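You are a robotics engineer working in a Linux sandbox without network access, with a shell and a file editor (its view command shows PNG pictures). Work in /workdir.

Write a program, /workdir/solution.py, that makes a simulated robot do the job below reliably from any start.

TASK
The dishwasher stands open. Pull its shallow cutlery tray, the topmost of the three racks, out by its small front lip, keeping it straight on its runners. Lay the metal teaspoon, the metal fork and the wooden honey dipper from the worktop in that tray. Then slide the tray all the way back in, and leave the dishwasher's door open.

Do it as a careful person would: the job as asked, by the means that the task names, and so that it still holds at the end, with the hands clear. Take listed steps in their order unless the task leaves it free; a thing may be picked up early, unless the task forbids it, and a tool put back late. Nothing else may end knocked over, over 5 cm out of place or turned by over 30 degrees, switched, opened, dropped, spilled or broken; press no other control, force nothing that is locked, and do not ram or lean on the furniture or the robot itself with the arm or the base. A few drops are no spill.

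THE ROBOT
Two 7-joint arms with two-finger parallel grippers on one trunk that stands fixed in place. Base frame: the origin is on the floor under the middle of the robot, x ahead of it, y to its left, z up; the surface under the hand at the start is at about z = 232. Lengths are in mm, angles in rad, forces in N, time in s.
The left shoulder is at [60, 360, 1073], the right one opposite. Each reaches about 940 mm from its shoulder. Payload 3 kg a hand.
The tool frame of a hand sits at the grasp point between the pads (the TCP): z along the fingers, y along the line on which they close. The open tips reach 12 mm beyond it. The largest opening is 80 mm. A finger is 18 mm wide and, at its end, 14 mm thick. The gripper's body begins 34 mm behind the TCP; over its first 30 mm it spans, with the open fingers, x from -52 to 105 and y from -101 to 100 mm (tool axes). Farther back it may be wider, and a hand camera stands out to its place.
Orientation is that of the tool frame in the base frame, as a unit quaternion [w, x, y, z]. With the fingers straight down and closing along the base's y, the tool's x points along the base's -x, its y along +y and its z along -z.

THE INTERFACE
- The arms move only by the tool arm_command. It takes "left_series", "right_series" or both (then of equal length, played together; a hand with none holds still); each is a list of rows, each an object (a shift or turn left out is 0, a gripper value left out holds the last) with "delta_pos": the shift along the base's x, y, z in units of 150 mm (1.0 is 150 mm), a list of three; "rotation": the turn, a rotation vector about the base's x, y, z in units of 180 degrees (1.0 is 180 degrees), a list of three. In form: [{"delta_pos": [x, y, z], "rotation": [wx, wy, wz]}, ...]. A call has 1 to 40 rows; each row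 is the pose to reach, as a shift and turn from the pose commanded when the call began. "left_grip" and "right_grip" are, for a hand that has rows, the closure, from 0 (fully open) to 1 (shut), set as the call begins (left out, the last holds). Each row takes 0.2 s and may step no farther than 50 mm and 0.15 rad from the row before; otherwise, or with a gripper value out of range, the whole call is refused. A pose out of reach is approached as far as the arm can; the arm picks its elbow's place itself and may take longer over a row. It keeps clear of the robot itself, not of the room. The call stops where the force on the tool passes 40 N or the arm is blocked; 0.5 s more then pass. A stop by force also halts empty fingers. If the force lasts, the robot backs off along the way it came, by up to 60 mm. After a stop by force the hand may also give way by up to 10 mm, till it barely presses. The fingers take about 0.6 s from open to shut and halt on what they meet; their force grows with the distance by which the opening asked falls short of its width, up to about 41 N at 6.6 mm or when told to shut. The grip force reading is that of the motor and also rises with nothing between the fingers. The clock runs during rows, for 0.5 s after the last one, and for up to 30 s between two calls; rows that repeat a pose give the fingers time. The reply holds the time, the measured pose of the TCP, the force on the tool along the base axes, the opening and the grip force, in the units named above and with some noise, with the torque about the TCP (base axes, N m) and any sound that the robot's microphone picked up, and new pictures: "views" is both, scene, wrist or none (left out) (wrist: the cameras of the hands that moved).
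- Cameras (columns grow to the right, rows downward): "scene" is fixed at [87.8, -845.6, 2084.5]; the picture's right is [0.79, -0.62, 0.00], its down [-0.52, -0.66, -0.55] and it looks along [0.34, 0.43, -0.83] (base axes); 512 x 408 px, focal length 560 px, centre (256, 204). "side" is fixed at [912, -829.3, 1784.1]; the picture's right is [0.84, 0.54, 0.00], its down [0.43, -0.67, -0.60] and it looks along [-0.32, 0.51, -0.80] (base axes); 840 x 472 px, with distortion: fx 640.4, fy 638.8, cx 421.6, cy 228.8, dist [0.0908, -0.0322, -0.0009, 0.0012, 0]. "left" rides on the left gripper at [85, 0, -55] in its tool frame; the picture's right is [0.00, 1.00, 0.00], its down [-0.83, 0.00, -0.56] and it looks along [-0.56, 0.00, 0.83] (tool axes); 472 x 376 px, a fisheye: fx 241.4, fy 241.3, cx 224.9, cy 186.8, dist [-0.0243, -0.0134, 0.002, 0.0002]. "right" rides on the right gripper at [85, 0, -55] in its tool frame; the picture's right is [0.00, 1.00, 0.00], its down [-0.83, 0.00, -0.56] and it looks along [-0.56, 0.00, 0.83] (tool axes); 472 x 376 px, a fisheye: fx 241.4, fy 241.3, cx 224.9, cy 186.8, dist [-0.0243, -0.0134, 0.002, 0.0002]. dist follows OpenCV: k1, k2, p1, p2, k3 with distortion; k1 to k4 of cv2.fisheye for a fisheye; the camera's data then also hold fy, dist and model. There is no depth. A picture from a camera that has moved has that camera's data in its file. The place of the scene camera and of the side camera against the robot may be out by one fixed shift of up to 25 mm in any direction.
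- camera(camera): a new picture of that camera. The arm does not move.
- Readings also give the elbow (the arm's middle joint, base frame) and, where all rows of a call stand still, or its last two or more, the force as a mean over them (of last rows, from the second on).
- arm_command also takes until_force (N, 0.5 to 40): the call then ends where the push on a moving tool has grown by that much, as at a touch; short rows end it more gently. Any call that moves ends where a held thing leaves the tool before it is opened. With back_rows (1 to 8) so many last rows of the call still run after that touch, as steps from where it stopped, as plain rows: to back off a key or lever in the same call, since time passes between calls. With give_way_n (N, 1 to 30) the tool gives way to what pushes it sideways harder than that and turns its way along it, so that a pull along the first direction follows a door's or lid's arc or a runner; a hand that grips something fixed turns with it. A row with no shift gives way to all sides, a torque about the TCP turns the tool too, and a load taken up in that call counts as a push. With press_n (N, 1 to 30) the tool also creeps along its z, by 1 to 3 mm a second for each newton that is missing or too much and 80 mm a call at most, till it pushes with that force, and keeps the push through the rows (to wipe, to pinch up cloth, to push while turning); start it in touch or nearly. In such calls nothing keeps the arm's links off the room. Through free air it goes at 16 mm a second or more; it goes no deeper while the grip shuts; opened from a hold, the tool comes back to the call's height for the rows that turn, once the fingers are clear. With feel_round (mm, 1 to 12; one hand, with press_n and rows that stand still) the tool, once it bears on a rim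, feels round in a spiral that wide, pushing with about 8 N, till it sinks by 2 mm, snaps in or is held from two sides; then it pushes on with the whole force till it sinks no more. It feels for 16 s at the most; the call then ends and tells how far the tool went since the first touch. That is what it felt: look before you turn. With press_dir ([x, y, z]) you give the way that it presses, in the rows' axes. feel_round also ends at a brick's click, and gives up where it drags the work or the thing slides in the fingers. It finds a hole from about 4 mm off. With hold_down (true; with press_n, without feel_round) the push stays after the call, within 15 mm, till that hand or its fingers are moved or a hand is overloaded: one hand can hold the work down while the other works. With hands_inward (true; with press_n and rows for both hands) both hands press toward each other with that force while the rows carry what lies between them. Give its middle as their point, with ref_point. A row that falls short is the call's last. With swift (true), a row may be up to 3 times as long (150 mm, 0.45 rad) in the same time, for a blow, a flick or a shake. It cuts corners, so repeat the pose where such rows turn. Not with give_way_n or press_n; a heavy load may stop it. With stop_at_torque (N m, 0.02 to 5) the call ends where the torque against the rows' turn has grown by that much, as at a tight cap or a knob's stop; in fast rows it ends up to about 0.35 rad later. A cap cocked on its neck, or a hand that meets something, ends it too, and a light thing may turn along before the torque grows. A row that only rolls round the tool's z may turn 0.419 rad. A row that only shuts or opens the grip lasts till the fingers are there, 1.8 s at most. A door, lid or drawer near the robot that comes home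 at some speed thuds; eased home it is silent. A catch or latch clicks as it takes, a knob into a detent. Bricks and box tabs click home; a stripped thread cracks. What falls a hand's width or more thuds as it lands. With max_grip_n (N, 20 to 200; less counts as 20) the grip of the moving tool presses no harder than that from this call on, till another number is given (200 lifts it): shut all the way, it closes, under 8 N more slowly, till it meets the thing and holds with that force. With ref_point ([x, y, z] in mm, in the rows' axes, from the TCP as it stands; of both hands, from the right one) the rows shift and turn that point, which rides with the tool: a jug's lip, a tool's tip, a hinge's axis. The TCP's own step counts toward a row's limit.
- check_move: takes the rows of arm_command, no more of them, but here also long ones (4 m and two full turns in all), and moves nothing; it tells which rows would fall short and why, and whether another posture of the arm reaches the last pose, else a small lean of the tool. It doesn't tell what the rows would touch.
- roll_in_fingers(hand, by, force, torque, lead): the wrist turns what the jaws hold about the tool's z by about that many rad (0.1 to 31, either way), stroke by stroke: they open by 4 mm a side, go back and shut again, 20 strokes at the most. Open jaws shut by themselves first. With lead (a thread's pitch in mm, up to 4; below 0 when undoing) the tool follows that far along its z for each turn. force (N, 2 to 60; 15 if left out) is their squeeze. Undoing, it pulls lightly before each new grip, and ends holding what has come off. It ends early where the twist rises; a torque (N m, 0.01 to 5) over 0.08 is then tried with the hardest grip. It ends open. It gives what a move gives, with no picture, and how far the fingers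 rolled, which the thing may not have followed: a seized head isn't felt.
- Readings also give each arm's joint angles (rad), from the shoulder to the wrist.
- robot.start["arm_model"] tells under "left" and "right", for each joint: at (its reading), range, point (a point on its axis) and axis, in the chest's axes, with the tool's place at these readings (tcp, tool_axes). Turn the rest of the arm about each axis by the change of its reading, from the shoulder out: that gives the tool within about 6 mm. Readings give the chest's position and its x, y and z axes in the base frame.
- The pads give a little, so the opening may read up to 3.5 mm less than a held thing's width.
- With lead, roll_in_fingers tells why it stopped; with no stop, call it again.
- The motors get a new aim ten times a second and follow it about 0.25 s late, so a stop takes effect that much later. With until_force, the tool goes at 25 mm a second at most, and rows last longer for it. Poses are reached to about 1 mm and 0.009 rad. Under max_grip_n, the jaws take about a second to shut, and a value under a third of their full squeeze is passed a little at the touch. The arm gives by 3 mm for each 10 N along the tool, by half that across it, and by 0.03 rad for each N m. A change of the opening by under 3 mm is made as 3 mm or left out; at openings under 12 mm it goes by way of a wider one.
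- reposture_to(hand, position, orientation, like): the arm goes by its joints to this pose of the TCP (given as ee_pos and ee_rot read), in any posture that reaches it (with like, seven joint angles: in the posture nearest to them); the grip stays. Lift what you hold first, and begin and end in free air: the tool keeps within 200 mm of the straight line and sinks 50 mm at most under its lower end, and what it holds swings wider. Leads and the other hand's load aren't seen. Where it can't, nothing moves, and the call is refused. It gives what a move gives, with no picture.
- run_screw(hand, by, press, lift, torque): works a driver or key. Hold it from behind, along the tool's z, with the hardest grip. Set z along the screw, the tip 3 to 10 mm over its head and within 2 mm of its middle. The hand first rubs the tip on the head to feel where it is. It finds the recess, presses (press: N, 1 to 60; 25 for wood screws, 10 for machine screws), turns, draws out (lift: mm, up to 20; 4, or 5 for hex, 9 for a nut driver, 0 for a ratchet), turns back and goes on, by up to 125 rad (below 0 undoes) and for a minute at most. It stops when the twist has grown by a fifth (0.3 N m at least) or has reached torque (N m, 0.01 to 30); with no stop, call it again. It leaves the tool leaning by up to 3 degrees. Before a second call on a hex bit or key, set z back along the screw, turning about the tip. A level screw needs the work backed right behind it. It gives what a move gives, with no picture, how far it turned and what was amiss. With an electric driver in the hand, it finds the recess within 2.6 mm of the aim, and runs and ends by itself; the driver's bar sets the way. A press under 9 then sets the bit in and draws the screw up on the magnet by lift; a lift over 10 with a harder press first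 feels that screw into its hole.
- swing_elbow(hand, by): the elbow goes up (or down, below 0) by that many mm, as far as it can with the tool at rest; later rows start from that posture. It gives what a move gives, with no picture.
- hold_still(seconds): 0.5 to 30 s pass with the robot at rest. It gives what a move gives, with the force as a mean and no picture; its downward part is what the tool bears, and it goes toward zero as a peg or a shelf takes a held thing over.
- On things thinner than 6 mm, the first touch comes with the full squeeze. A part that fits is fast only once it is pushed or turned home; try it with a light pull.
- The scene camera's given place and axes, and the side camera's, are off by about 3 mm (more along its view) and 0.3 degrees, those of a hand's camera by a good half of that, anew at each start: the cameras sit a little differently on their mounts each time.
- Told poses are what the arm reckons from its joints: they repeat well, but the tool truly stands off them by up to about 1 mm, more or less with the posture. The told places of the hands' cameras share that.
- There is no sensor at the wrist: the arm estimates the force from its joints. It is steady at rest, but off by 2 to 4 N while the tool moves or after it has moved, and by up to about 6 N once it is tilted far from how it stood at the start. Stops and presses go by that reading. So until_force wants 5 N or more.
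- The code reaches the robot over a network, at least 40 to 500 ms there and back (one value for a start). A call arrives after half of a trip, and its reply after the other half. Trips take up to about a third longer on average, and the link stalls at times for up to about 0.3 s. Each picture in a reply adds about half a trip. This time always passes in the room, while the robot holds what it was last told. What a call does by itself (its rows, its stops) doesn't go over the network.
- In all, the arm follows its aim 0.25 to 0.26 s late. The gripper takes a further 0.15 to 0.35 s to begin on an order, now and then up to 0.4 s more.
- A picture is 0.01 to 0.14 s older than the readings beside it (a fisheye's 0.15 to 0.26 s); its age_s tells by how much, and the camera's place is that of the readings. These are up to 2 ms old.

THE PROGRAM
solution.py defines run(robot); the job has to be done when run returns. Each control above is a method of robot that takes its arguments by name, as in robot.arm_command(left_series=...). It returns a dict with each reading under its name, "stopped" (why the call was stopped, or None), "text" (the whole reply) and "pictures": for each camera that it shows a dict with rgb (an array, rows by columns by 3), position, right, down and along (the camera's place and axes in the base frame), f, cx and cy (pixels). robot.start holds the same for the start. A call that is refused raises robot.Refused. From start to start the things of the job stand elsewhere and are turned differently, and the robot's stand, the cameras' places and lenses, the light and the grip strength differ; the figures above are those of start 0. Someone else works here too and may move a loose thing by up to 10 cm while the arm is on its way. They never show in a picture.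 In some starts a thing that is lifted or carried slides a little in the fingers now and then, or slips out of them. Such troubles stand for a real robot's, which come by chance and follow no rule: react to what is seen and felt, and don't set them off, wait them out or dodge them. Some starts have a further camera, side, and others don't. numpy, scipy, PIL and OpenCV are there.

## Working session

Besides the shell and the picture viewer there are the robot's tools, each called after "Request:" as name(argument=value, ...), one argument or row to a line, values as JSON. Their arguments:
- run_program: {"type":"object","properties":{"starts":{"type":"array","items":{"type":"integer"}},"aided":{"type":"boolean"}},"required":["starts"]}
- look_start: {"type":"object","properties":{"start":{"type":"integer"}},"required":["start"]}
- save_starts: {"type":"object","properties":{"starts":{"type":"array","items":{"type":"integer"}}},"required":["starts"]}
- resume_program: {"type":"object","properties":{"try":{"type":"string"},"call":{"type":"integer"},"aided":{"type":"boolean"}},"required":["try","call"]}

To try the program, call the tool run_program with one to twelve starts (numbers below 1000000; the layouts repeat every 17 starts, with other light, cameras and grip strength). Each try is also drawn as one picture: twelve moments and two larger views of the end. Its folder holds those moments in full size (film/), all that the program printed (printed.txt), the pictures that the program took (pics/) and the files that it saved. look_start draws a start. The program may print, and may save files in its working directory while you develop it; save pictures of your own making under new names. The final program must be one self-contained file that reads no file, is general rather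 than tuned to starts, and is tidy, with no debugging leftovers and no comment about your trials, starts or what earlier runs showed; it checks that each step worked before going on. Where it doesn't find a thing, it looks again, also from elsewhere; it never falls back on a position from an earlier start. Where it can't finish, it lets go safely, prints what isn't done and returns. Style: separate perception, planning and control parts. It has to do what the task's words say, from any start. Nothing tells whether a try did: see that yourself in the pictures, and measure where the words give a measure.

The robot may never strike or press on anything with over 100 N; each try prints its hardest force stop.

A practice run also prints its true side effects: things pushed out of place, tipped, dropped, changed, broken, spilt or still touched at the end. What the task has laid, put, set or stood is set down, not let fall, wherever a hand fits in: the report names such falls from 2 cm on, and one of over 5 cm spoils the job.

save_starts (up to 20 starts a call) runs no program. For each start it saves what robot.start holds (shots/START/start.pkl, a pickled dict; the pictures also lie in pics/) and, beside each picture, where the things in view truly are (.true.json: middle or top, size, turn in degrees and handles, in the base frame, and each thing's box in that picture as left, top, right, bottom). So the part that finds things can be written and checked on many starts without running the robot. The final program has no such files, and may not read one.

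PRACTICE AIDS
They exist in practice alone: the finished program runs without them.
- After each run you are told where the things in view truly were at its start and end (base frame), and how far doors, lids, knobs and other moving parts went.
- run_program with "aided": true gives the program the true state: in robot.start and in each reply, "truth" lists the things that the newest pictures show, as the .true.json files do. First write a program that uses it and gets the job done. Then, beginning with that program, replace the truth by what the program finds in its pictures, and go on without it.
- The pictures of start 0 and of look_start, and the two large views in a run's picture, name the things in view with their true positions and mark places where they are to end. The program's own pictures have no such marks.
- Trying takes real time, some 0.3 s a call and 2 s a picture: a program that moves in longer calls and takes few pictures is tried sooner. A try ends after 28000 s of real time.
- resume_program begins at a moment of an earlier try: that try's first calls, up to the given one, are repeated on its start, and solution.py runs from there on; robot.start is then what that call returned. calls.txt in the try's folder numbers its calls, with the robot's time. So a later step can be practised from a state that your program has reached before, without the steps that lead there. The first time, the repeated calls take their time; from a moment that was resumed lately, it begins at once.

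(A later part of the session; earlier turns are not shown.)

View /workdir/runs/027_start58/film.png

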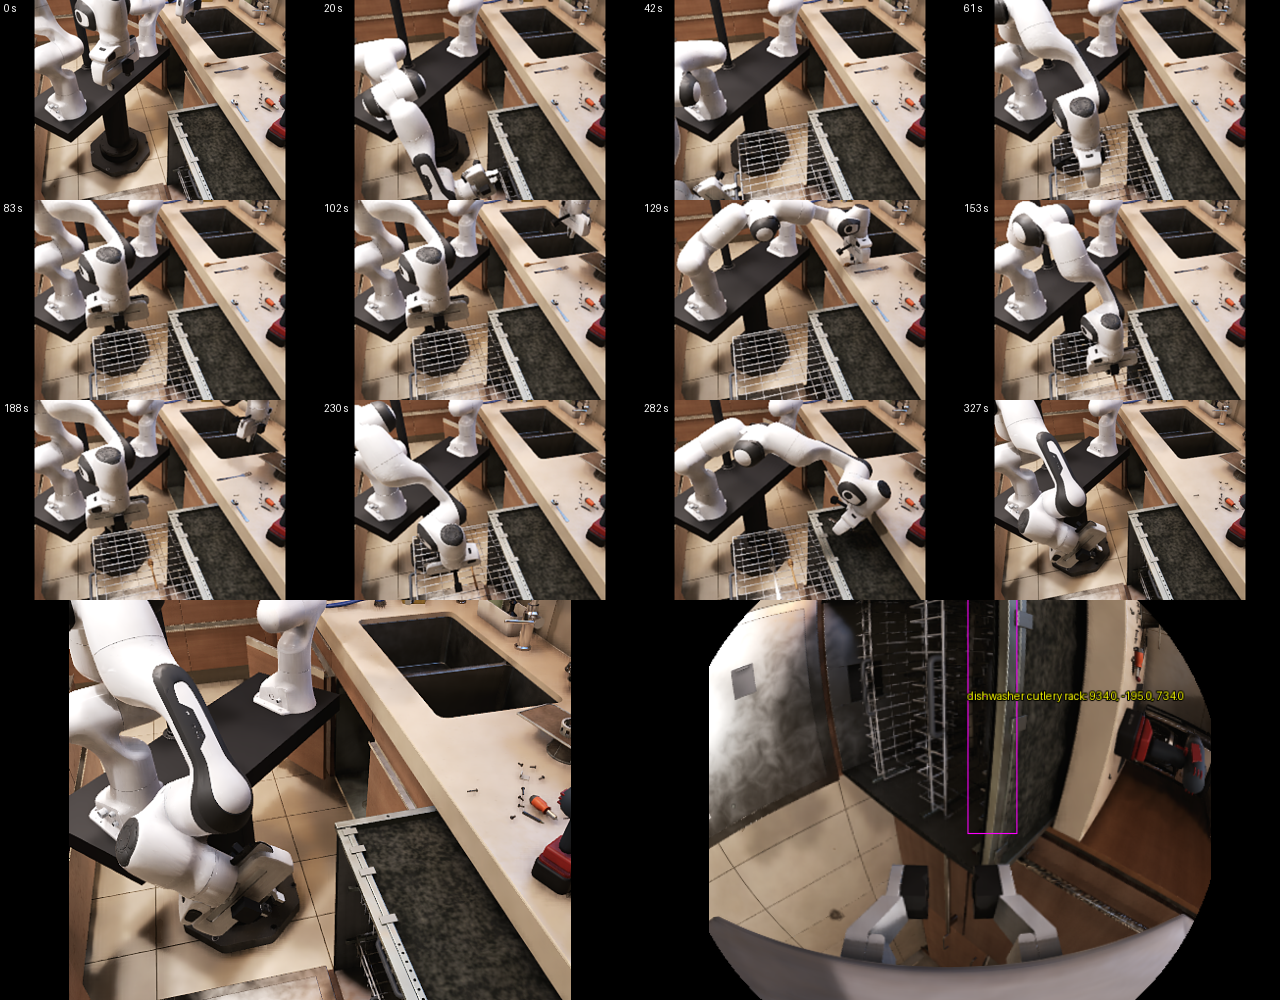

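```bash
cd /workdir && ls && wc -l src/*.py solution.py && cat mk.sh && cat src/e_job.py
```

```text
e30.py
e31.py
e32.py
e33.py
e34.py
e35.py
e36.py
e37.py
ed.py
ex1.py
ex2.py
ex3.py
ex4.py
ex5.py
ex6.py
ex7.py
ex8.py
ex9.py
ex_lib.py
kin.py
lg.py
lk.py
mk.sh
mont.py
pics
rows.pkl
runs
shots
solution.py
solution_v1.py
src
src_v1
src_v2
src_v3
st.py
start0
t1.py
t10.py
t11.py
t12.py
t13.py
t14.py
t15.py
t16.py
t17.py
t18.py
t19.py
t2.py
t20.py
t21.py
t22.py
t23.py
t24.py
t25.py
t3.py
t4.py
t5.py
t6.py
t7.py
t8.py
t9.py
tb.py
tl.py
tr.py
view
   211 src/a_head.py
   352 src/b_see.py
   310 src/c_plan.py
   122 src/d_control.py
   506 src/e_job.py
  1507 solution.py
  3008 total
#!/bin/bash
# usage: mk.sh [extra files]
cd /workdir
{ for f in src/a_head.py src/b_see.py src/c_plan.py src/d_control.py "$@"; do python -c "import sys;print(open('$f').read().rstrip()+'\n\n')"; done; } | python -c "import sys;print(sys.stdin.read().rstrip())" > solution.py
class Tray:
    """Works the cutlery tray by its lip, a bar close under the ceiling of the tub."""
    PITCH = np.radians(20)      # the fingers point up at it, to keep the upper one low
    ENTRY_OPENING = 21.0
    FINGER_TOP = 25.6           # over the TCP, at that pitch and opening

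    def __init__(self, arm, machine):
        self.arm, self.machine = arm, machine
        self.shut_pose = self.drawn_pose = None
        self.is_home_again = False

    @property
    def inward(self):
        return self.machine.axes[:, 0]

    def _porch(self, x):
        """Where the hand tips between pointing down and pointing at the lip."""
        return pointing_in(self.machine, (x, 0, 130), -0.8)

    def _holds_lip(self):
        return self.arm.holding and abs(self.arm.opening - LIP_THICKNESS) < 3

    def _drawn_by(self):
        return (self.shut_pose.position - self.arm.pose.position) @ self.inward

    def _sight(self):
        """Finds the edge of the opening from level with it and from below."""
        lip = pointing_in(self.machine, LIP, self.PITCH)
        for pose, way in ((pointing_in(self.machine, (-110, 0, 0), 0.0), UP),
                          (lip.advanced(-85), -self.inward)):
            for shift in (0, 15, -15):
                self.arm.go(pose.shifted(self.machine.axes[:, 1] * shift - self.inward * abs(shift)))
                machine = sight_opening(self.arm.look(), self.machine, way)
                if machine:
                    break
            else:
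                raise Trouble("the edge of the dishwasher's opening was not seen")
            self.machine = machine

    def _take_lip(self):
        """Feels for the ceiling, slides in just under it and pinches the bar."""
        arm = self.arm
        mouth = pointing_in(self.machine, LIP + [-23, 0, -14], self.PITCH)
        arm.set_opening(self.ENTRY_OPENING)
        if arm.follow(mouth, step=8, until_force=10) or not arm.feel(UP * 26):
            return False
        self.machine = self.machine.at_height(arm.pose.position[2] + self.FINGER_TOP - CEILING)
        for _ in range(3):
            arm.follow(arm.pose.shifted(UP * -2))
            depth = (arm.pose.position - mouth.position) @ self.inward
            arm.feel(self.inward * (32 - depth), force=8)
            if (arm.pose.position - mouth.position) @ self.inward > 17:
                break
        arm.follow(arm.pose.shifted(self.inward * -2.5 + UP), opening=0)
        arm.set_opening(0)
        return self._holds_lip()

    def _catch_lip(self):
        """Goes after a lip that has slipped out of the fingers, along the runners."""
        self.arm.set_opening(self.ENTRY_OPENING)
        self.arm.follow(self.shut_pose.shifted(self.inward * -self._drawn_by()))
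        self.arm.feel(self.inward * self._drawn_by(), force=8)
        self.arm.set_opening(0)
        if not self._holds_lip():
            raise Trouble("the tray's lip slipped out of the fingers")

    def _let_go_inside(self):
        self.arm.set_opening(self.ENTRY_OPENING - 2)
        self.arm.go(self.arm.pose.advanced(-85))

    def draw(self):
        arm = self.arm
        arm.go(self._porch(-200))
        for _ in range(3):
            self._sight()
            if self._take_lip():
                break
            self._let_go_inside()
        else:
            raise Trouble("the tray's lip could not be gripped")
        self.shut_pose = arm.pose
        for _ in range(4):
            if not self._holds_lip():
                self._catch_lip()
            arm.follow(arm.pose.shifted(self.inward * (self._drawn_by() - TRAY_TRAVEL + 20)),
                       step=22, give_way_n=5)
            if self._holds_lip() and self._drawn_by() > TRAY_TRAVEL - 30:
                break
        else:
            raise Trouble("the tray did not come out")
        arm.feel(self.inward * -30, force=12)
        self.drawn_pose = arm.pose
        arm.set_opening(40)
        arm.go(*self._way_round()[::-1], self.overhead)

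    @property
    def overhead(self):
        """A pose over the drawn tray."""
        return hand_down(self.machine.at(-240, 40, 220), self.machine.yaw - np.pi / 2)

    def _way_round(self):
        """From over the drawn tray to before its lip."""
        before = self.drawn_pose.advanced(-45)
        return [self._porch(self.machine.to_local(self.drawn_pose.position)[0]),
                before.shifted(UP * 80), before]

    def shut(self):
        """Pushes the tray home; the hand starts overhead."""
        arm = self.arm
        arm.go(*self._way_round(), opening=40)
        for depth in (0, 10, 20):
            arm.follow(self.drawn_pose.shifted(self.inward * depth), opening=40, until_force=10)
            arm.set_opening(0)
            if self._holds_lip():
                break
        else:
            raise Trouble("the tray's lip could not be gripped again")
        arm.follow(self.shut_pose.shifted(self.inward * -25), step=20)
        for force in (12, 25):
            if self._drawn_by() < 30:
                arm.feel(self.inward * (self._drawn_by() + 8), force)
            if self._drawn_by() < 1.5:
                break
        self.is_home_again = self._holds_lip() and self._drawn_by() < 5
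        self._let_go_inside()
        arm.go(self._porch(-200))


def sight_again(arm, sighting):
    """Looks from where the hand is whether a thing lies where it is taken to."""
    chart = Chart([arm.look()], Grid(sighting.frame, (-70, 70), (-50, 50), 1.0))
    again = chart.refit(sighting.kind, sighting.frame)
    log('again', again, truth(arm, sighting.kind))  #DEV
    if again.presence < PRESENT:
        raise Trouble(f"the {sighting.kind.name} is not under the hand")
    return again


def pick_up(arm, sighting, grasp):
    """Comes down on a thing from hovering over it, looking twice, and pinches it."""
    name = sighting.kind.name
    for height in (20, -12):
        sighting = sight_again(arm, sighting)
        pose = grasp.pose(sighting.frame)
        if arm.distance_to(pose.at_height(arm.pose.position[2])) > 1.5:
            arm.follow(pose.at_height(arm.pose.position[2]))
        touched = arm.feel(UP * (pose.position[2] + height - arm.pose.position[2]))
        log('down', touched, arm.pose.position[2] - pose.position[2])  #DEV
        if touched != (height < 0):
            raise Trouble(f"the fingers did not come down beside the {name}")
    arm.set_opening(0)
    log('width', arm.opening)  #DEV
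    if abs(arm.opening - grasp.width) > 4:
        raise Trouble(f"the fingers missed the {name}")


def drag(arm, pose, shift):
    """Comes down on a thing with shut fingers and draws it along its surface."""
    if not arm.feel(UP * (pose.position[2] - 6 - arm.pose.position[2])):
        raise Trouble("the fingers found nothing to press on")
    log('drag', arm.pose.position[2] - pose.position[2], shift.round())  #DEV
    arm.follow(arm.pose.shifted(shift), step=8, press_n=7, press_dir=(-UP).tolist())
    arm.go(arm.pose.shifted(UP * HOVER), step=20)


def set_down(arm, pose, grasp):
    """Lowers what the hand holds until the fingertips touch, lets go and rises."""
    touched = not arm.follow(pose.shifted(UP * 14), step=15) and arm.feel(UP * -26)
    log('set', touched, arm.pose.position[2] - pose.position[2], arm.opening)  #DEV
    if touched and arm.holding and arm.pose.position[2] > pose.position[2] + 6:
        arm.feel(UP * -14, force=12)
    if not (touched and arm.holding):
        raise Trouble("the thing was not set down")
    arm.set_opening(grasp.opening - 4)
    arm.go(pose.shifted(UP * HOVER), step=20)


# ======================================================================================= job

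class Job:
    PASSING_COST = 3.5      # in the units of best_grasp
    DRAGGING_COST = 8.0
    CRAMPED_COST = 15.0
    STEPS = 24              # of fetching or searching, at the most for one thing

    def __init__(self, robot):
        self.robot = robot
        self.left, self.right = Arm(robot, "left"), Arm(robot, "right")
        self.at_work = self.left
        self.tray = self.terrain = self.bare_views = None
        self.sightings, self.laid, self.in_vain = {}, {}, []
        self.failures = {(arm, kind): [] for arm in (self.left, self.right) for kind in KINDS}
        self.drags = dict.fromkeys(KINDS, 0)

    # ---- moving about

    def park(self, arm):
        rest = (self.tray.overhead if arm is self.right
                else hand_down(arm.reach.shoulder + [360, 60, 70], 0.0))
        arm.retire(rest, WORKTOP_HEIGHT + CRUISE)

    def travel(self, arm, goal, **options):
        """Sends a hand somewhere, once the other is out of its way."""
        if arm is not self.at_work:
            self.park(self.at_work)
            self.at_work = arm
        arm.travel(goal, WORKTOP_HEIGHT + CRUISE, **options)

    def views_from(self, arm, poses):
        views = []
        for pose in poses:
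            self.travel(arm, pose, opening=0)
            views.append(arm.look())
        return views

    # ---- finding

    def find_dishwasher(self):
        hands = {arm.side: arm.pose for arm in (self.left, self.right)}
        views = [View(picture, hands.get(name))
                 for name, picture in self.robot.start["pictures"].items()]
        for guess in spot_dishwasher(views)[:6]:
            pose = hand_down(guess.at(-90, 40, 280), guess.yaw)
            if not self.right.reach.allows(pose):
                continue
            self.travel(self.right, pose)
            view = self.right.look()
            for machine in spot_dishwasher([view])[:1]:
                if np.linalg.norm(machine.origin - guess.origin) < 130:
                    self.tray = Tray(self.right, align_dishwasher(view, machine))
                    return
        raise Trouble("the dishwasher was not found")

    @property
    def missing(self):
        return [kind for kind in KINDS if kind not in self.sightings and kind not in self.laid]

    def others(self, kind):
        return [other for other in (self.sightings | self.laid).values() if other.kind is not kind]

    def note(self, charts, standard):
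        """Takes note of the missing things that these charts show at least so well."""
        def credit(sighting):
            if any(map(sighting.overlaps, self.others(sighting.kind))):
                return 0
            doubts = sum(other.kind is sighting.kind and other.overlaps(sighting)
                         for other in self.in_vain)
            score = sighting.score * 0.88 ** doubts
            return score if score >= standard else 0

        found = identify(charts, self.missing, cache(credit))
        self.sightings.update({sighting.kind: sighting for sighting in found})
        for sighting in found:  #DEV
            log('seen', sighting)  #DEV
        return found

    def survey(self, shift, standard):
        """Looks over the worktop with the left hand, and more closely at what is doubtful."""
        machine = self.tray.machine
        views = self.views_from(self.left, survey_lookouts(self.left.reach, machine, shift))
        clouds = worktop_clouds(views, machine)
        if not self.terrain:
            level = worktop_level(clouds)
            if level is None:
                return
            self.terrain = Terrain(machine, level, worktop_edge(views, machine.at_height(level)))
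        self.terrain.add(clouds)
        log('survey', len(views), self.terrain.level, self.terrain.edge)  #DEV
        for sighting in self.note([Chart(views, self.terrain.worktop)], LIKELY):
            if sighting.score < SURE:
                del self.sightings[sighting.kind]
                self.look_about(sighting.frame.origin, standard)
                if sighting.kind in self.missing:
                    self.in_vain.append(sighting)

    def look_about(self, place, standard=FAIR):
        """Looks closely at the worktop round a place, with the hand that reaches it better."""
        arm = max((self.left, self.right), key=lambda arm: arm.reach.slack(hand_down(place, 0.0)))
        log('about', arm.side, self.tray.machine.to_local(place).round())  #DEV
        views = self.views_from(arm, close_lookouts(arm.reach, self.terrain, place))
        self.terrain.add(worktop_clouds(views, self.tray.machine))
        area = self.terrain.worktop.around(place, 200)
        if min(area.shape) > 0:
            self.note([Chart(views, area)], standard)

    def view_machine(self):
        return self.views_from(self.right, machine_lookouts(self.right.reach, self.tray.machine))

    def search_machine(self, standard=LIKELY):
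        """Looks for what has come to lie on the dishwasher or in its tray since they were bare."""
        views, areas = self.view_machine(), (self.terrain.lid, self.terrain.rim, self.terrain.tray)
        log('about machine')  #DEV
        self.note([Chart(views, area, self.bare_views) for area in areas], standard)

    def searches(self):
        """Looks to take, which go round all places, from new angles and less choosy each time."""
        for shift, standard in ((0, FAIR), (40, 0.22), (-30, LIKELY)):
            yield partial(self.survey, shift, standard)
            if self.terrain:
                for x, y in ((420, 370), (330, 130), (420, 600)):
                    yield partial(self.look_about, self.tray.machine.at(x + shift, y + shift), standard)
                yield partial(self.search_machine, standard)

    # ---- loading

    def options_for(self, sighting):
        """The (cost, step) of each way to bring a thing nearer to the tray."""
        terrain, kind, place = self.terrain, sighting.kind, sighting.frame.origin
        arms = {self.right: 0}
        if terrain.worktop.widened(30).contains(place):
            arms[self.left] = self.PASSING_COST
        elif not terrain.tray.contains(place):
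            plan = best_drag(self.right.reach, terrain, sighting)
            if plan:
                yield self.DRAGGING_COST * (1 + self.drags[kind]), partial(self.clear, sighting, *plan)
        for arm, extra in arms.items():
            cost, grasp = best_grasp(arm.reach, terrain, sighting, self.others(kind),
                                     self.failures[arm, kind])
            if grasp:
                yield cost + extra, partial(self.attempt, arm, sighting, grasp)

    def next_move(self):
        """The step that is easiest now, or None.

        What is out of reach is forgotten. What has slipped into the tray is laid anew, unless the
        hand does not fit in there or has tried that already.
        """
        moves = []
        for kind, sighting in list(self.sightings.items()):
            options = list(self.options_for(sighting))
            cramped = all(cost > self.CRAMPED_COST for cost, _ in options)
            mishaps = len(self.failures[self.right, kind])
            if self.terrain.tray.contains(sighting.frame.origin) and mishaps >= (1 if cramped else 2):
                log('accepted', sighting)  #DEV
                self.laid[kind] = self.sightings.pop(kind)
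            elif options:
                moves += options
            else:
                log('out of reach', sighting)  #DEV
                self.in_vain.append(self.sightings.pop(kind))
        if moves:  #DEV
            cost, move = min(moves, key=lambda move: move[0])  #DEV
            log('move', cost, *((move.args[0].side, move.args[1].kind.name, move.args[2]) if move.func == self.attempt else ('drag',)))  #DEV
        return min(moves, key=lambda move: move[0])[1] if moves else None

    def clear(self, sighting, pose, shift):
        """Draws a thing away from the dishwasher's rim or the worktop, and looks for it again."""
        del self.sightings[sighting.kind]
        self.drags[sighting.kind] += 1
        self.travel(self.right, pose.shifted(UP * 35), opening=0)
        drag(self.right, pose, shift)
        self.search_machine()
        log('truth', truth(self.at_work, sighting.kind))  #DEV

    def places_for(self, arm, sighting):
        if arm is self.right:
            return [tray_place(self.tray.machine, self.others(sighting.kind))]
        over = self.terrain.worktop.frame
        lookout = hand_down(over.at(self.terrain.edge + 100, 480, 220), over.yaw)
        chart = Chart(self.views_from(arm, [arm.reach.drawn_in(lookout, 20)]), self.terrain.worktop)
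        return passing_places(self.right.reach, self.terrain, chart, sighting)

    def transfer(self, arm, sighting, grasp):
        """Takes a thing to the tray with the right hand, or toward it with the left."""
        kind, hold = sighting.kind, grasp.squared
        places = (best_turn(arm.reach, self.terrain, sighting, grasp, place)
                  for place in self.places_for(arm, sighting))
        place = next(filter(None, places), None)
        if place is None:
            raise Trouble(f"there is no room to lay the {kind.name}")
        hover = self.terrain.hug([grasp.pose(sighting.frame)], grasp.load(kind), HOVER)[0]
        self.travel(arm, arm.reach.drawn_in(hover, 10), opening=grasp.opening)
        pick_up(arm, sighting, grasp)
        goal = hold.pose(place)
        path = carry_path(arm.reach, self.terrain, arm.pose, goal, hold.load(kind))
        path = inject(self, arm, kind, hold, path)  #DEV
        stopped = arm.follow(*path, step=49)
        log('carried', stopped, arm.opening)  #DEV
        if stopped or not arm.holding:
            raise Trouble(f"the {kind.name} did not arrive")
        set_down(arm, goal, hold)
        lying = sight_again(arm, replace(sighting, frame=place))
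        (self.laid if arm is self.right else self.sightings)[kind] = lying

    def attempt(self, arm, sighting, grasp):
        """A transfer; if it goes wrong, the hand lets go and the thing is looked for."""
        del self.sightings[sighting.kind]
        try:
            self.transfer(arm, sighting, grasp)
        except Trouble as trouble:  #DEV
            log('TROUBLE', trouble, 'hand', arm.pose.position.round())  #DEV
            self.failures[arm, sighting.kind].append(grasp)
            if not self.terrain.tray.contains(sighting.frame.origin):
                self.in_vain.append(sighting)
            arm.let_go()
            self.search_under(arm, sighting.kind)
            log('truth', truth(self.at_work, sighting.kind))  #DEV
        self.park(self.at_work)

    def search_under(self, arm, kind):
        """Looks for a thing round the place where this hand has missed or lost it."""
        place = arm.pose.position
        behind_edge = self.tray.machine.to_local(place)[0] - self.terrain.edge
        self.park(arm)
        if behind_edge < 0:
            self.search_machine()
        if kind in self.missing and behind_edge > -120:
            self.look_about(place)
        if kind in self.missing and 0 <= behind_edge < 45:
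            self.search_machine()

    def lay_one(self):
        """Fetches and searches until one more thing lies in the tray. Returns whether it does."""
        searches, count = self.searches(), len(self.laid)
        for _ in range(self.STEPS):
            step = self.next_move() or next(searches, None)
            if step is None or len(self.laid) > count:
                break
            try:
                step()
            except Trouble as trouble:  #DEV
                log('TROUBLE outer', trouble)  #DEV
                self.at_work.let_go()
        return len(self.laid) > count

    def load_tray(self):
        self.park(self.right)
        self.bare_views = self.view_machine()
        while len(self.laid) < len(KINDS) and self.lay_one():
            pass

    def shut_tray(self):
        self.travel(self.right, self.tray.overhead)
        self.park(self.right)
        self.tray.shut()

    def left_undone(self):
        steps = {"pulling the tray out": self.tray and self.tray.drawn_pose,
                 **{f"laying the {kind.name} in the tray": kind in self.laid for kind in KINDS},
                 "sliding the tray all the way in": self.tray and self.tray.is_home_again}
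        return [step for step, done in steps.items() if not done]


def run(robot):
    job = Job(robot)
    try:
        job.find_dishwasher()
        job.tray.draw()
        job.load_tray()
        job.shut_tray()
    except (Trouble, robot.Refused) as trouble:
        print(f"Stopped, as {trouble}.")
        with suppress(robot.Refused):
            job.at_work.let_go()
    for step in job.left_undone():
        print(f"Not done: {step}.")


def log(*items):
    def text(item):
        if isinstance(item, Sighting):
            o = item.frame.origin
            return f"{item.kind.name} {o[0]:.0f},{o[1]:.0f},{o[2]:.0f} {np.degrees(wrap(item.frame.yaw)):.0f} s{item.score:.2f} p{item.presence:.2f}"
        if isinstance(item, Grasp):
            return f"u{item.x} f{item.flip:.0f} l{np.degrees(item.lean):.0f} k{np.degrees(item.skew):.0f}"
        if isinstance(item, (float, np.floating)):
            return f"{item:.1f}"
        return str(item)[:110]
    line = " ".join(map(text, items))
    open("log.txt", "a").write(line + "\n")


def truth(arm, kind):
    return [(t['centre'], t['yaw'], t['tilt']) for t in arm.reply.get('truth', []) if kind.name in t['name']]


def trace(arm):
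    import sys
    f, names = sys._getframe(3), []
    while f and len(names) < 3:
        names.append(f.f_code.co_name); f = f.f_back
    r = arm.reply
    import json
    open("trace.txt", "a").write(json.dumps(dict(side=arm.side, t=r['t'], q=list(arm._read("joint angles")), elbow=list(arm._read("elbow")),
        p=list(arm.pose.position), R=arm.pose.axes.tolist(), f=list(arm._read('ft_force')), w=arm.opening, stop=r['stopped'], by=names,
        head=r['text'][:r['text'].find('t: ')][:300])) + "\n")


DROPS = {}


def inject(job, arm, kind, hold, path):
    todo = job.__dict__.setdefault('todo', {k: list(DROPS.get(i, [])) for i, k in enumerate(KINDS)})[kind]
    if not todo or arm is job.left:
        return path
    x, y, yaw = todo.pop(0)
    m = job.tray.machine
    frames = [m.moved(x, y, RIM_TOP if x > -10 else TRAY_RIM, np.radians(yaw) + k) for k in (0, np.pi)]
    goal = min((hold.pose(f) for f in frames), key=lambda p: abs(arm.reach.twist(p)) + 30 * max(0, arm.reach.outward(p) - 0.15))
    cut = [pose for pose in path if m.to_local(pose.position)[0] > 150] or path[:1]
    cut += job.terrain.hug(in_steps(cut[-1], arm.reach.swing(cut[-1], arm.reach.leant_out(goal.at_height(cut[-1].position[2]), 25)), 30, .13), hold.load(kind), 30)
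    arm.follow(*cut, step=32)
    arm.set_opening(35); arm.set_opening(0)
    log('TROUBLE drop', kind.name, m.to_local(arm.pose.position).round())
    job.failures[arm, kind].clear(); job.drags[kind] = 0
    return [arm.pose]
```

```bash
cd /workdir && cat src/a_head.py src/d_control.py
```

```text
"""Load a teaspoon, a fork and a honey dipper into the cutlery tray of an open dishwasher.

The right hand draws the tray out by its lip, lays the things in it and slides it home. The left
hand surveys the worktop and passes on whatever lies beyond the right hand's reach.
Lengths are in mm, angles in rad, forces in N.
"""
from contextlib import suppress
from dataclasses import dataclass, replace
from functools import cache, partial
from itertools import combinations, product, zip_longest

import cv2
import numpy as np
from scipy import fft, ndimage, optimize
from scipy.spatial.transform import Rotation

# ================================================================================== geometry

UP = np.array([0.0, 0.0, 1.0])
HAND_DOWN = np.diag([-1.0, 1.0, -1.0])
FINGER_REACH = 12.0         # of the tips beyond the TCP
FINGER_HALF_WIDTH = 9.0
FULL_OPENING = 80.0


def turn(axis, angle):
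    return Rotation.from_rotvec(np.asarray(axis, float) * angle).as_matrix()


def heading(yaw):
    return np.array([np.cos(yaw), np.sin(yaw), 0.0])


def wrap(angle):
    return (angle + np.pi) % (2 * np.pi) - np.pi


def unit(vector):
    return vector / np.linalg.norm(vector)


@dataclass(frozen=True)
class Pose:
    """Of a hand: its TCP and its tool axes as columns."""
    position: np.ndarray
    axes: np.ndarray

    @property
    def yaw(self):
        return np.arctan2(-self.axes[0, 1], self.axes[1, 1])

    def to_base(self, points):
        return np.asarray(points, float) @ self.axes.T + self.position

    def to_local(self, points):
        return (np.asarray(points, float) - self.position) @ self.axes

    def shifted(self, vector):
        return Pose(self.position + vector, self.axes)

    def advanced(self, distance):
        return self.shifted(self.axes[:, 2] * distance)

    def at_height(self, height):
        return self.shifted(UP * (height - self.position[2]))

    def turn_to(self, other):
        return Rotation.from_matrix(other.axes @ self.axes.T).as_rotvec()


def hand_down(position, yaw, lean=0.0):
    """Fingers down, leaning about the line on which they close; above 0 lifts the camera."""
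    return Pose(position, turn(UP, yaw) @ HAND_DOWN @ turn([0, 1, 0], lean))


@dataclass(frozen=True)
class Frame:
    """An upright frame: an origin and a turn about the vertical."""
    origin: np.ndarray
    yaw: float

    @property
    def axes(self):
        return turn(UP, self.yaw)

    def to_base(self, points):
        return np.asarray(points, float) @ self.axes.T + self.origin

    def to_local(self, points):
        return (np.asarray(points, float) - self.origin) @ self.axes

    def at(self, x, y, z=0.0):
        return self.to_base([x, y, z])

    def moved(self, x=0.0, y=0.0, z=0.0, yaw=0.0):
        return Frame(self.at(x, y, z), self.yaw + yaw)

    def at_height(self, height):
        return self.moved(z=height - self.origin[2])


@dataclass(frozen=True)
class Grid:
    """Square cells in the level plane of a frame; rows run along its x, columns along its y."""
    frame: Frame
    xs: tuple
    ys: tuple
    cell: float

    @property
    def shape(self):
        return int((self.xs[1] - self.xs[0]) / self.cell), int((self.ys[1] - self.ys[0]) / self.cell)

    def point(self, row, column):
        x, y = self.xs[0] + row * self.cell, self.ys[0] + column * self.cell
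        return self.frame.to_base(np.stack([x, y, np.zeros_like(x, float)], -1))

    def points(self):
        return self.point(*np.indices(self.shape))

    def index(self, points):
        return (self.frame.to_local(points)[..., :2] - [self.xs[0], self.ys[0]]) / self.cell

    def contains(self, points):
        x, y, z = self.frame.to_local(points).T
        return np.all((self.xs[0] < x) & (x < self.xs[1]) & (self.ys[0] < y) & (y < self.ys[1])
                      & (np.abs(z) < 10))

    def widened(self, margin):
        return replace(self, xs=(self.xs[0] - margin, self.xs[1] + margin),
                       ys=(self.ys[0] - margin, self.ys[1] + margin))

    def around(self, point, radius):
        """The part of the grid within a square round this point."""
        x, y, _ = self.frame.to_local(point)
        return replace(self, xs=tuple(np.clip([x - radius, x + radius], *self.xs)),
                       ys=tuple(np.clip([y - radius, y + radius], *self.ys)))

    def read(self, values, points, order=1):
        """The values at these points, 0 off the grid."""
        return ndimage.map_coordinates(values, np.moveaxis(self.index(points), -1, 0), order=order)


# ==================================================================================== models

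def outline(*strokes, spacing=3.0):
    """Points along polylines of (x, y, z), and the direction of the normal left of each."""
    points, normals = [], []
    for stroke in strokes:
        for start, end in zip(np.array(stroke[:-1], float), np.array(stroke[1:], float)):
            count = max(1, round(np.linalg.norm(end - start) / spacing))
            points += [start + (end - start) * (k + 0.5) / count for k in range(count)]
            normals += [np.arctan2(end[1] - start[1], end[0] - start[0]) + np.pi / 2] * count
    return np.array(points), np.array(normals)


def both_sides(*strokes):
    return [*strokes, *([(x, -y, z) for x, y, z in stroke] for stroke in strokes)]


class Kind:
    """A piece of cutlery lying flat: x from its middle to its head, z over what it lies on."""
    NECK = 26.0

    def __init__(self, name, length, height, strokes, grips, wooden=False):
        self.name, self.length, self.height, self.wooden = name, length, height, wooden
        self.grips = grips      # (x, width) where it can be pinched, best first
        self.outline = outline(*both_sides(*strokes))
        x, y, _ = self.outline[0].T
        self.quarters = 2 * (x > self.NECK) + (y > 0)
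        end = length / 2 + 12
        halo = [(-end, 0), (-end, 16), (self.NECK - 8, 16), (self.NECK + 8, 23), (end, 23), (end, 0)]
        self.halo = outline(*both_sides([(x, y, height) for x, y in halo]))[0]
        self.spine = outline([(-length / 2, 0, height), (length / 2, 0, height)], spacing=5.0)[0]


_BOWL = [(49 - 21 * np.cos(t), 14 * np.sin(t), 7) for t in np.linspace(0.35, np.pi, 12)]
_GROOVES = [[(x, 0, 18), (x, 5, 18)] for x in range(37, 65, 4)]
KINDS = (
    Kind("teaspoon", 140, 3, [[(-70, 0, 2), (-70, 7.3, 2), (17, 3.3, 2), (28, 5, 2)], _BOWL],
         grips=((5, 13), (-10, 13), (-25, 13), (-40, 13), (-55, 14))),
    Kind("fork", 190, 3,
         [[(-95, 0, 2), (-95, 7.5, 2), (27, 3, 2), (36, 5.5, 2), (48, 12.3, 2), (72, 12, 3),
           (95, 11.5, 7)], [(58, 3.5, 2), (72, 3.5, 3), (95, 3.5, 7)]],
         grips=((0, 13), (15, 13), (-20, 13), (-40, 13), (-60, 13), (-80, 14), (65, 25), (84, 25))),
    Kind("honey dipper", 140, 12,
         [[(-70, 0, 12), (-70, 3, 12), (-62, 4, 12), (25, 3.4, 12), (36, 8, 12), (42, 10.5, 12),
           (50, 12, 12), (60, 10.5, 12), (69, 6, 12), (71, 0, 12)], *_GROOVES],
         grips=((10, 7), (-5, 7), (-20, 7), (-35, 7), (-52, 7)), wooden=True),
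)

# The dishwasher's frame: its origin is the middle of the upper edge of its opening, x points
# into the machine and y to the left. Its top has a light metal rim round a dark lid.
OPENING_HEIGHT = 790.0      # of a standard machine; the search for the edge begins there
WORKTOP_HEIGHT = 900.0      # likewise
RAIL = 276.0                # from the middle to the rim at either side
RIM_WIDTH = 32.0            # at the front
LID = outline([(RIM_WIDTH, -265, 15), (RIM_WIDTH, 265, 15)], [(0, 265, 0), (0, -265, 0)],
              [(235, -RAIL, 12), (45, -RAIL, 12)], [(45, RAIL, 12), (235, RAIL, 12)],
              [(260, 265, 10), (260, -265, 10)], spacing=8.0)    # light on the side of the normals
TABS = np.array([-4.0, 126.0, 197.0, 258.0])      # the y of each tab that juts from the front rim
TAB_REACH, TAB_HALF_WIDTH = 44.0, 13.0
RIM_TOP, LID_TOP, CEILING = 19.0, 3.5, -10.0
MACHINE_HALF_WIDTH = 298.0
LIP = np.array([39.3, 0.0, -35.0])      # middle of the bar, with the tray shut
LIP_THICKNESS = 12.0
TRAY_HALF_WIDTH = 248.0
TRAY_FLOOR, TRAY_RIM = -54.5, -33.0
TRAY_TRAVEL = 420.0


# =================================================================================== control

class Trouble(Exception):
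    """A step did not work out."""


class Arm:
    """Moves one hand and reads its senses."""
    ROWS_PER_CALL = 40
    TURN_PER_CALL, TURN_PER_ROW = 2.9, 0.14
    TOUCH_FORCE = 6.0
    FELL_SHORT = "it fell short"

    def __init__(self, robot, side):
        self.robot, self.side, self.reply = robot, side, robot.start
        self.gripping, self.easy_joints = False, None
        self.reach = Reach(robot.start, side, self.pose)

    def _read(self, name):
        return np.array(self.reply[f"{self.side}_{name}"], float)

    @property
    def pose(self):
        return Pose(self._read("ee_pos"),
                    Rotation.from_quat(np.roll(self._read("ee_rot"), -1)).as_matrix())

    @property
    def opening(self):
        return float(self._read("width"))

    @property
    def holding(self):
        """Whether the fingers are shut on something."""
        return self.gripping and self.opening > 2.5

    def _command(self, rows, opening=None, **options):
        options[f"{self.side}_series"] = rows
        if opening is not None:
            options[f"{self.side}_grip"] = 1 - opening / FULL_OPENING
            self.gripping = opening == 0
        self.reply = self.robot.arm_command(**options)
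        trace(self)  #DEV
        return self.reply["stopped"]

    def follow(self, *targets, step=45.0, **options):
        """Goes through these poses in rows of at most step. Returns why it stopped, or None."""
        while targets:
            origin = self.pose
            path = in_steps(origin, targets, step, self.TURN_PER_ROW)
            turns = [np.linalg.norm(one.turn_to(other)) for one, other in zip([origin, *path], path)]
            count = min(self.ROWS_PER_CALL, np.searchsorted(np.cumsum(turns), self.TURN_PER_CALL))
            path, targets = path[:count], path[count:]
            stopped = self._command([{"delta_pos": ((pose.position - origin.position) / 150).tolist(),
                                      "rotation": (origin.turn_to(pose) / np.pi).tolist()}
                                     for pose in path], **options)
            if stopped or (targets and self.distance_to(path[-1]) > 30):
                return stopped or self.FELL_SHORT
        return None

    def go(self, *targets, **options):
        """Like follow, for free air: it is trouble not to arrive."""
        stopped = self.follow(*targets, **options)
        if not stopped and self.distance_to(targets[-1]) > 2:
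            stopped = self.follow(targets[-1])
        if stopped or self.distance_to(targets[-1]) > 5:
            raise Trouble(f"the {self.side} hand did not get where it was sent: "
                          f"{stopped or self.FELL_SHORT}")

    def travel(self, goal, height, **options):
        self.go(*travel_path(self.reach, self.pose, goal, height), **options)

    def retire(self, rest, height):
        """Travels to its pose of rest, and there resumes the posture that it first had in it."""
        if self.distance_to(rest) > 10:
            stopped = self.follow(*travel_path(self.reach, self.pose, rest, height))
            if stopped not in (None, self.FELL_SHORT):
                raise Trouble(f"the {self.side} hand met something on its way: {stopped}")
        joints = self._read("joint angles")
        if self.easy_joints is None:
            self.easy_joints = joints
        if self.distance_to(rest) > 10 or np.abs(joints - self.easy_joints).max() > 0.5:
            log('repost', self.side, joints.round(2), self.distance_to(rest))  #DEV
            self.reply = self.robot.reposture_to(
                hand=self.side, position=rest.position.tolist(), like=self.easy_joints.tolist(),
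                orientation=np.roll(Rotation.from_matrix(rest.axes).as_quat(), 1).tolist())
            log('reposted', self._read("joint angles").round(2))  #DEV

    def distance_to(self, target):
        return max(np.linalg.norm(target.position - self.pose.position),
                   np.linalg.norm(self.pose.turn_to(target)) * 100)

    def feel(self, shift, force=TOUCH_FORCE):
        """Creeps by this shift or until it touches something. Returns whether it touched.

        The force reading wavers, so a touch counts once it is felt again at the same place.
        """
        goal, touch = self.pose.shifted(shift), None
        for _ in range(4):
            step = max(1.5, self.distance_to(goal) / 19)
            if not self.follow(goal, step=step, until_force=force):
                return False
            if touch and self.distance_to(touch) < 2:
                break
            touch = self.pose
        return True

    def set_opening(self, opening):
        self._command([{}], opening)

    def let_go(self):
        """Sets down what hangs in the fingers, if anything, and draws the hand back."""
        downward = self.pose.axes[2, 2] < -0.5
        if self.holding:
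            if downward:
                self.feel(UP * -200)
            self.set_opening(self.opening + (16 if downward else 7))
        self.follow(self.pose.shifted(UP * HOVER) if downward else self.pose.advanced(-HOVER), step=20)

    def look(self):
        """A View from the hand, after a pause in which it comes to rest."""
        self._command([{}], views="wrist")
        return View(self.reply["pictures"][self.side], self.pose, self.opening)
```

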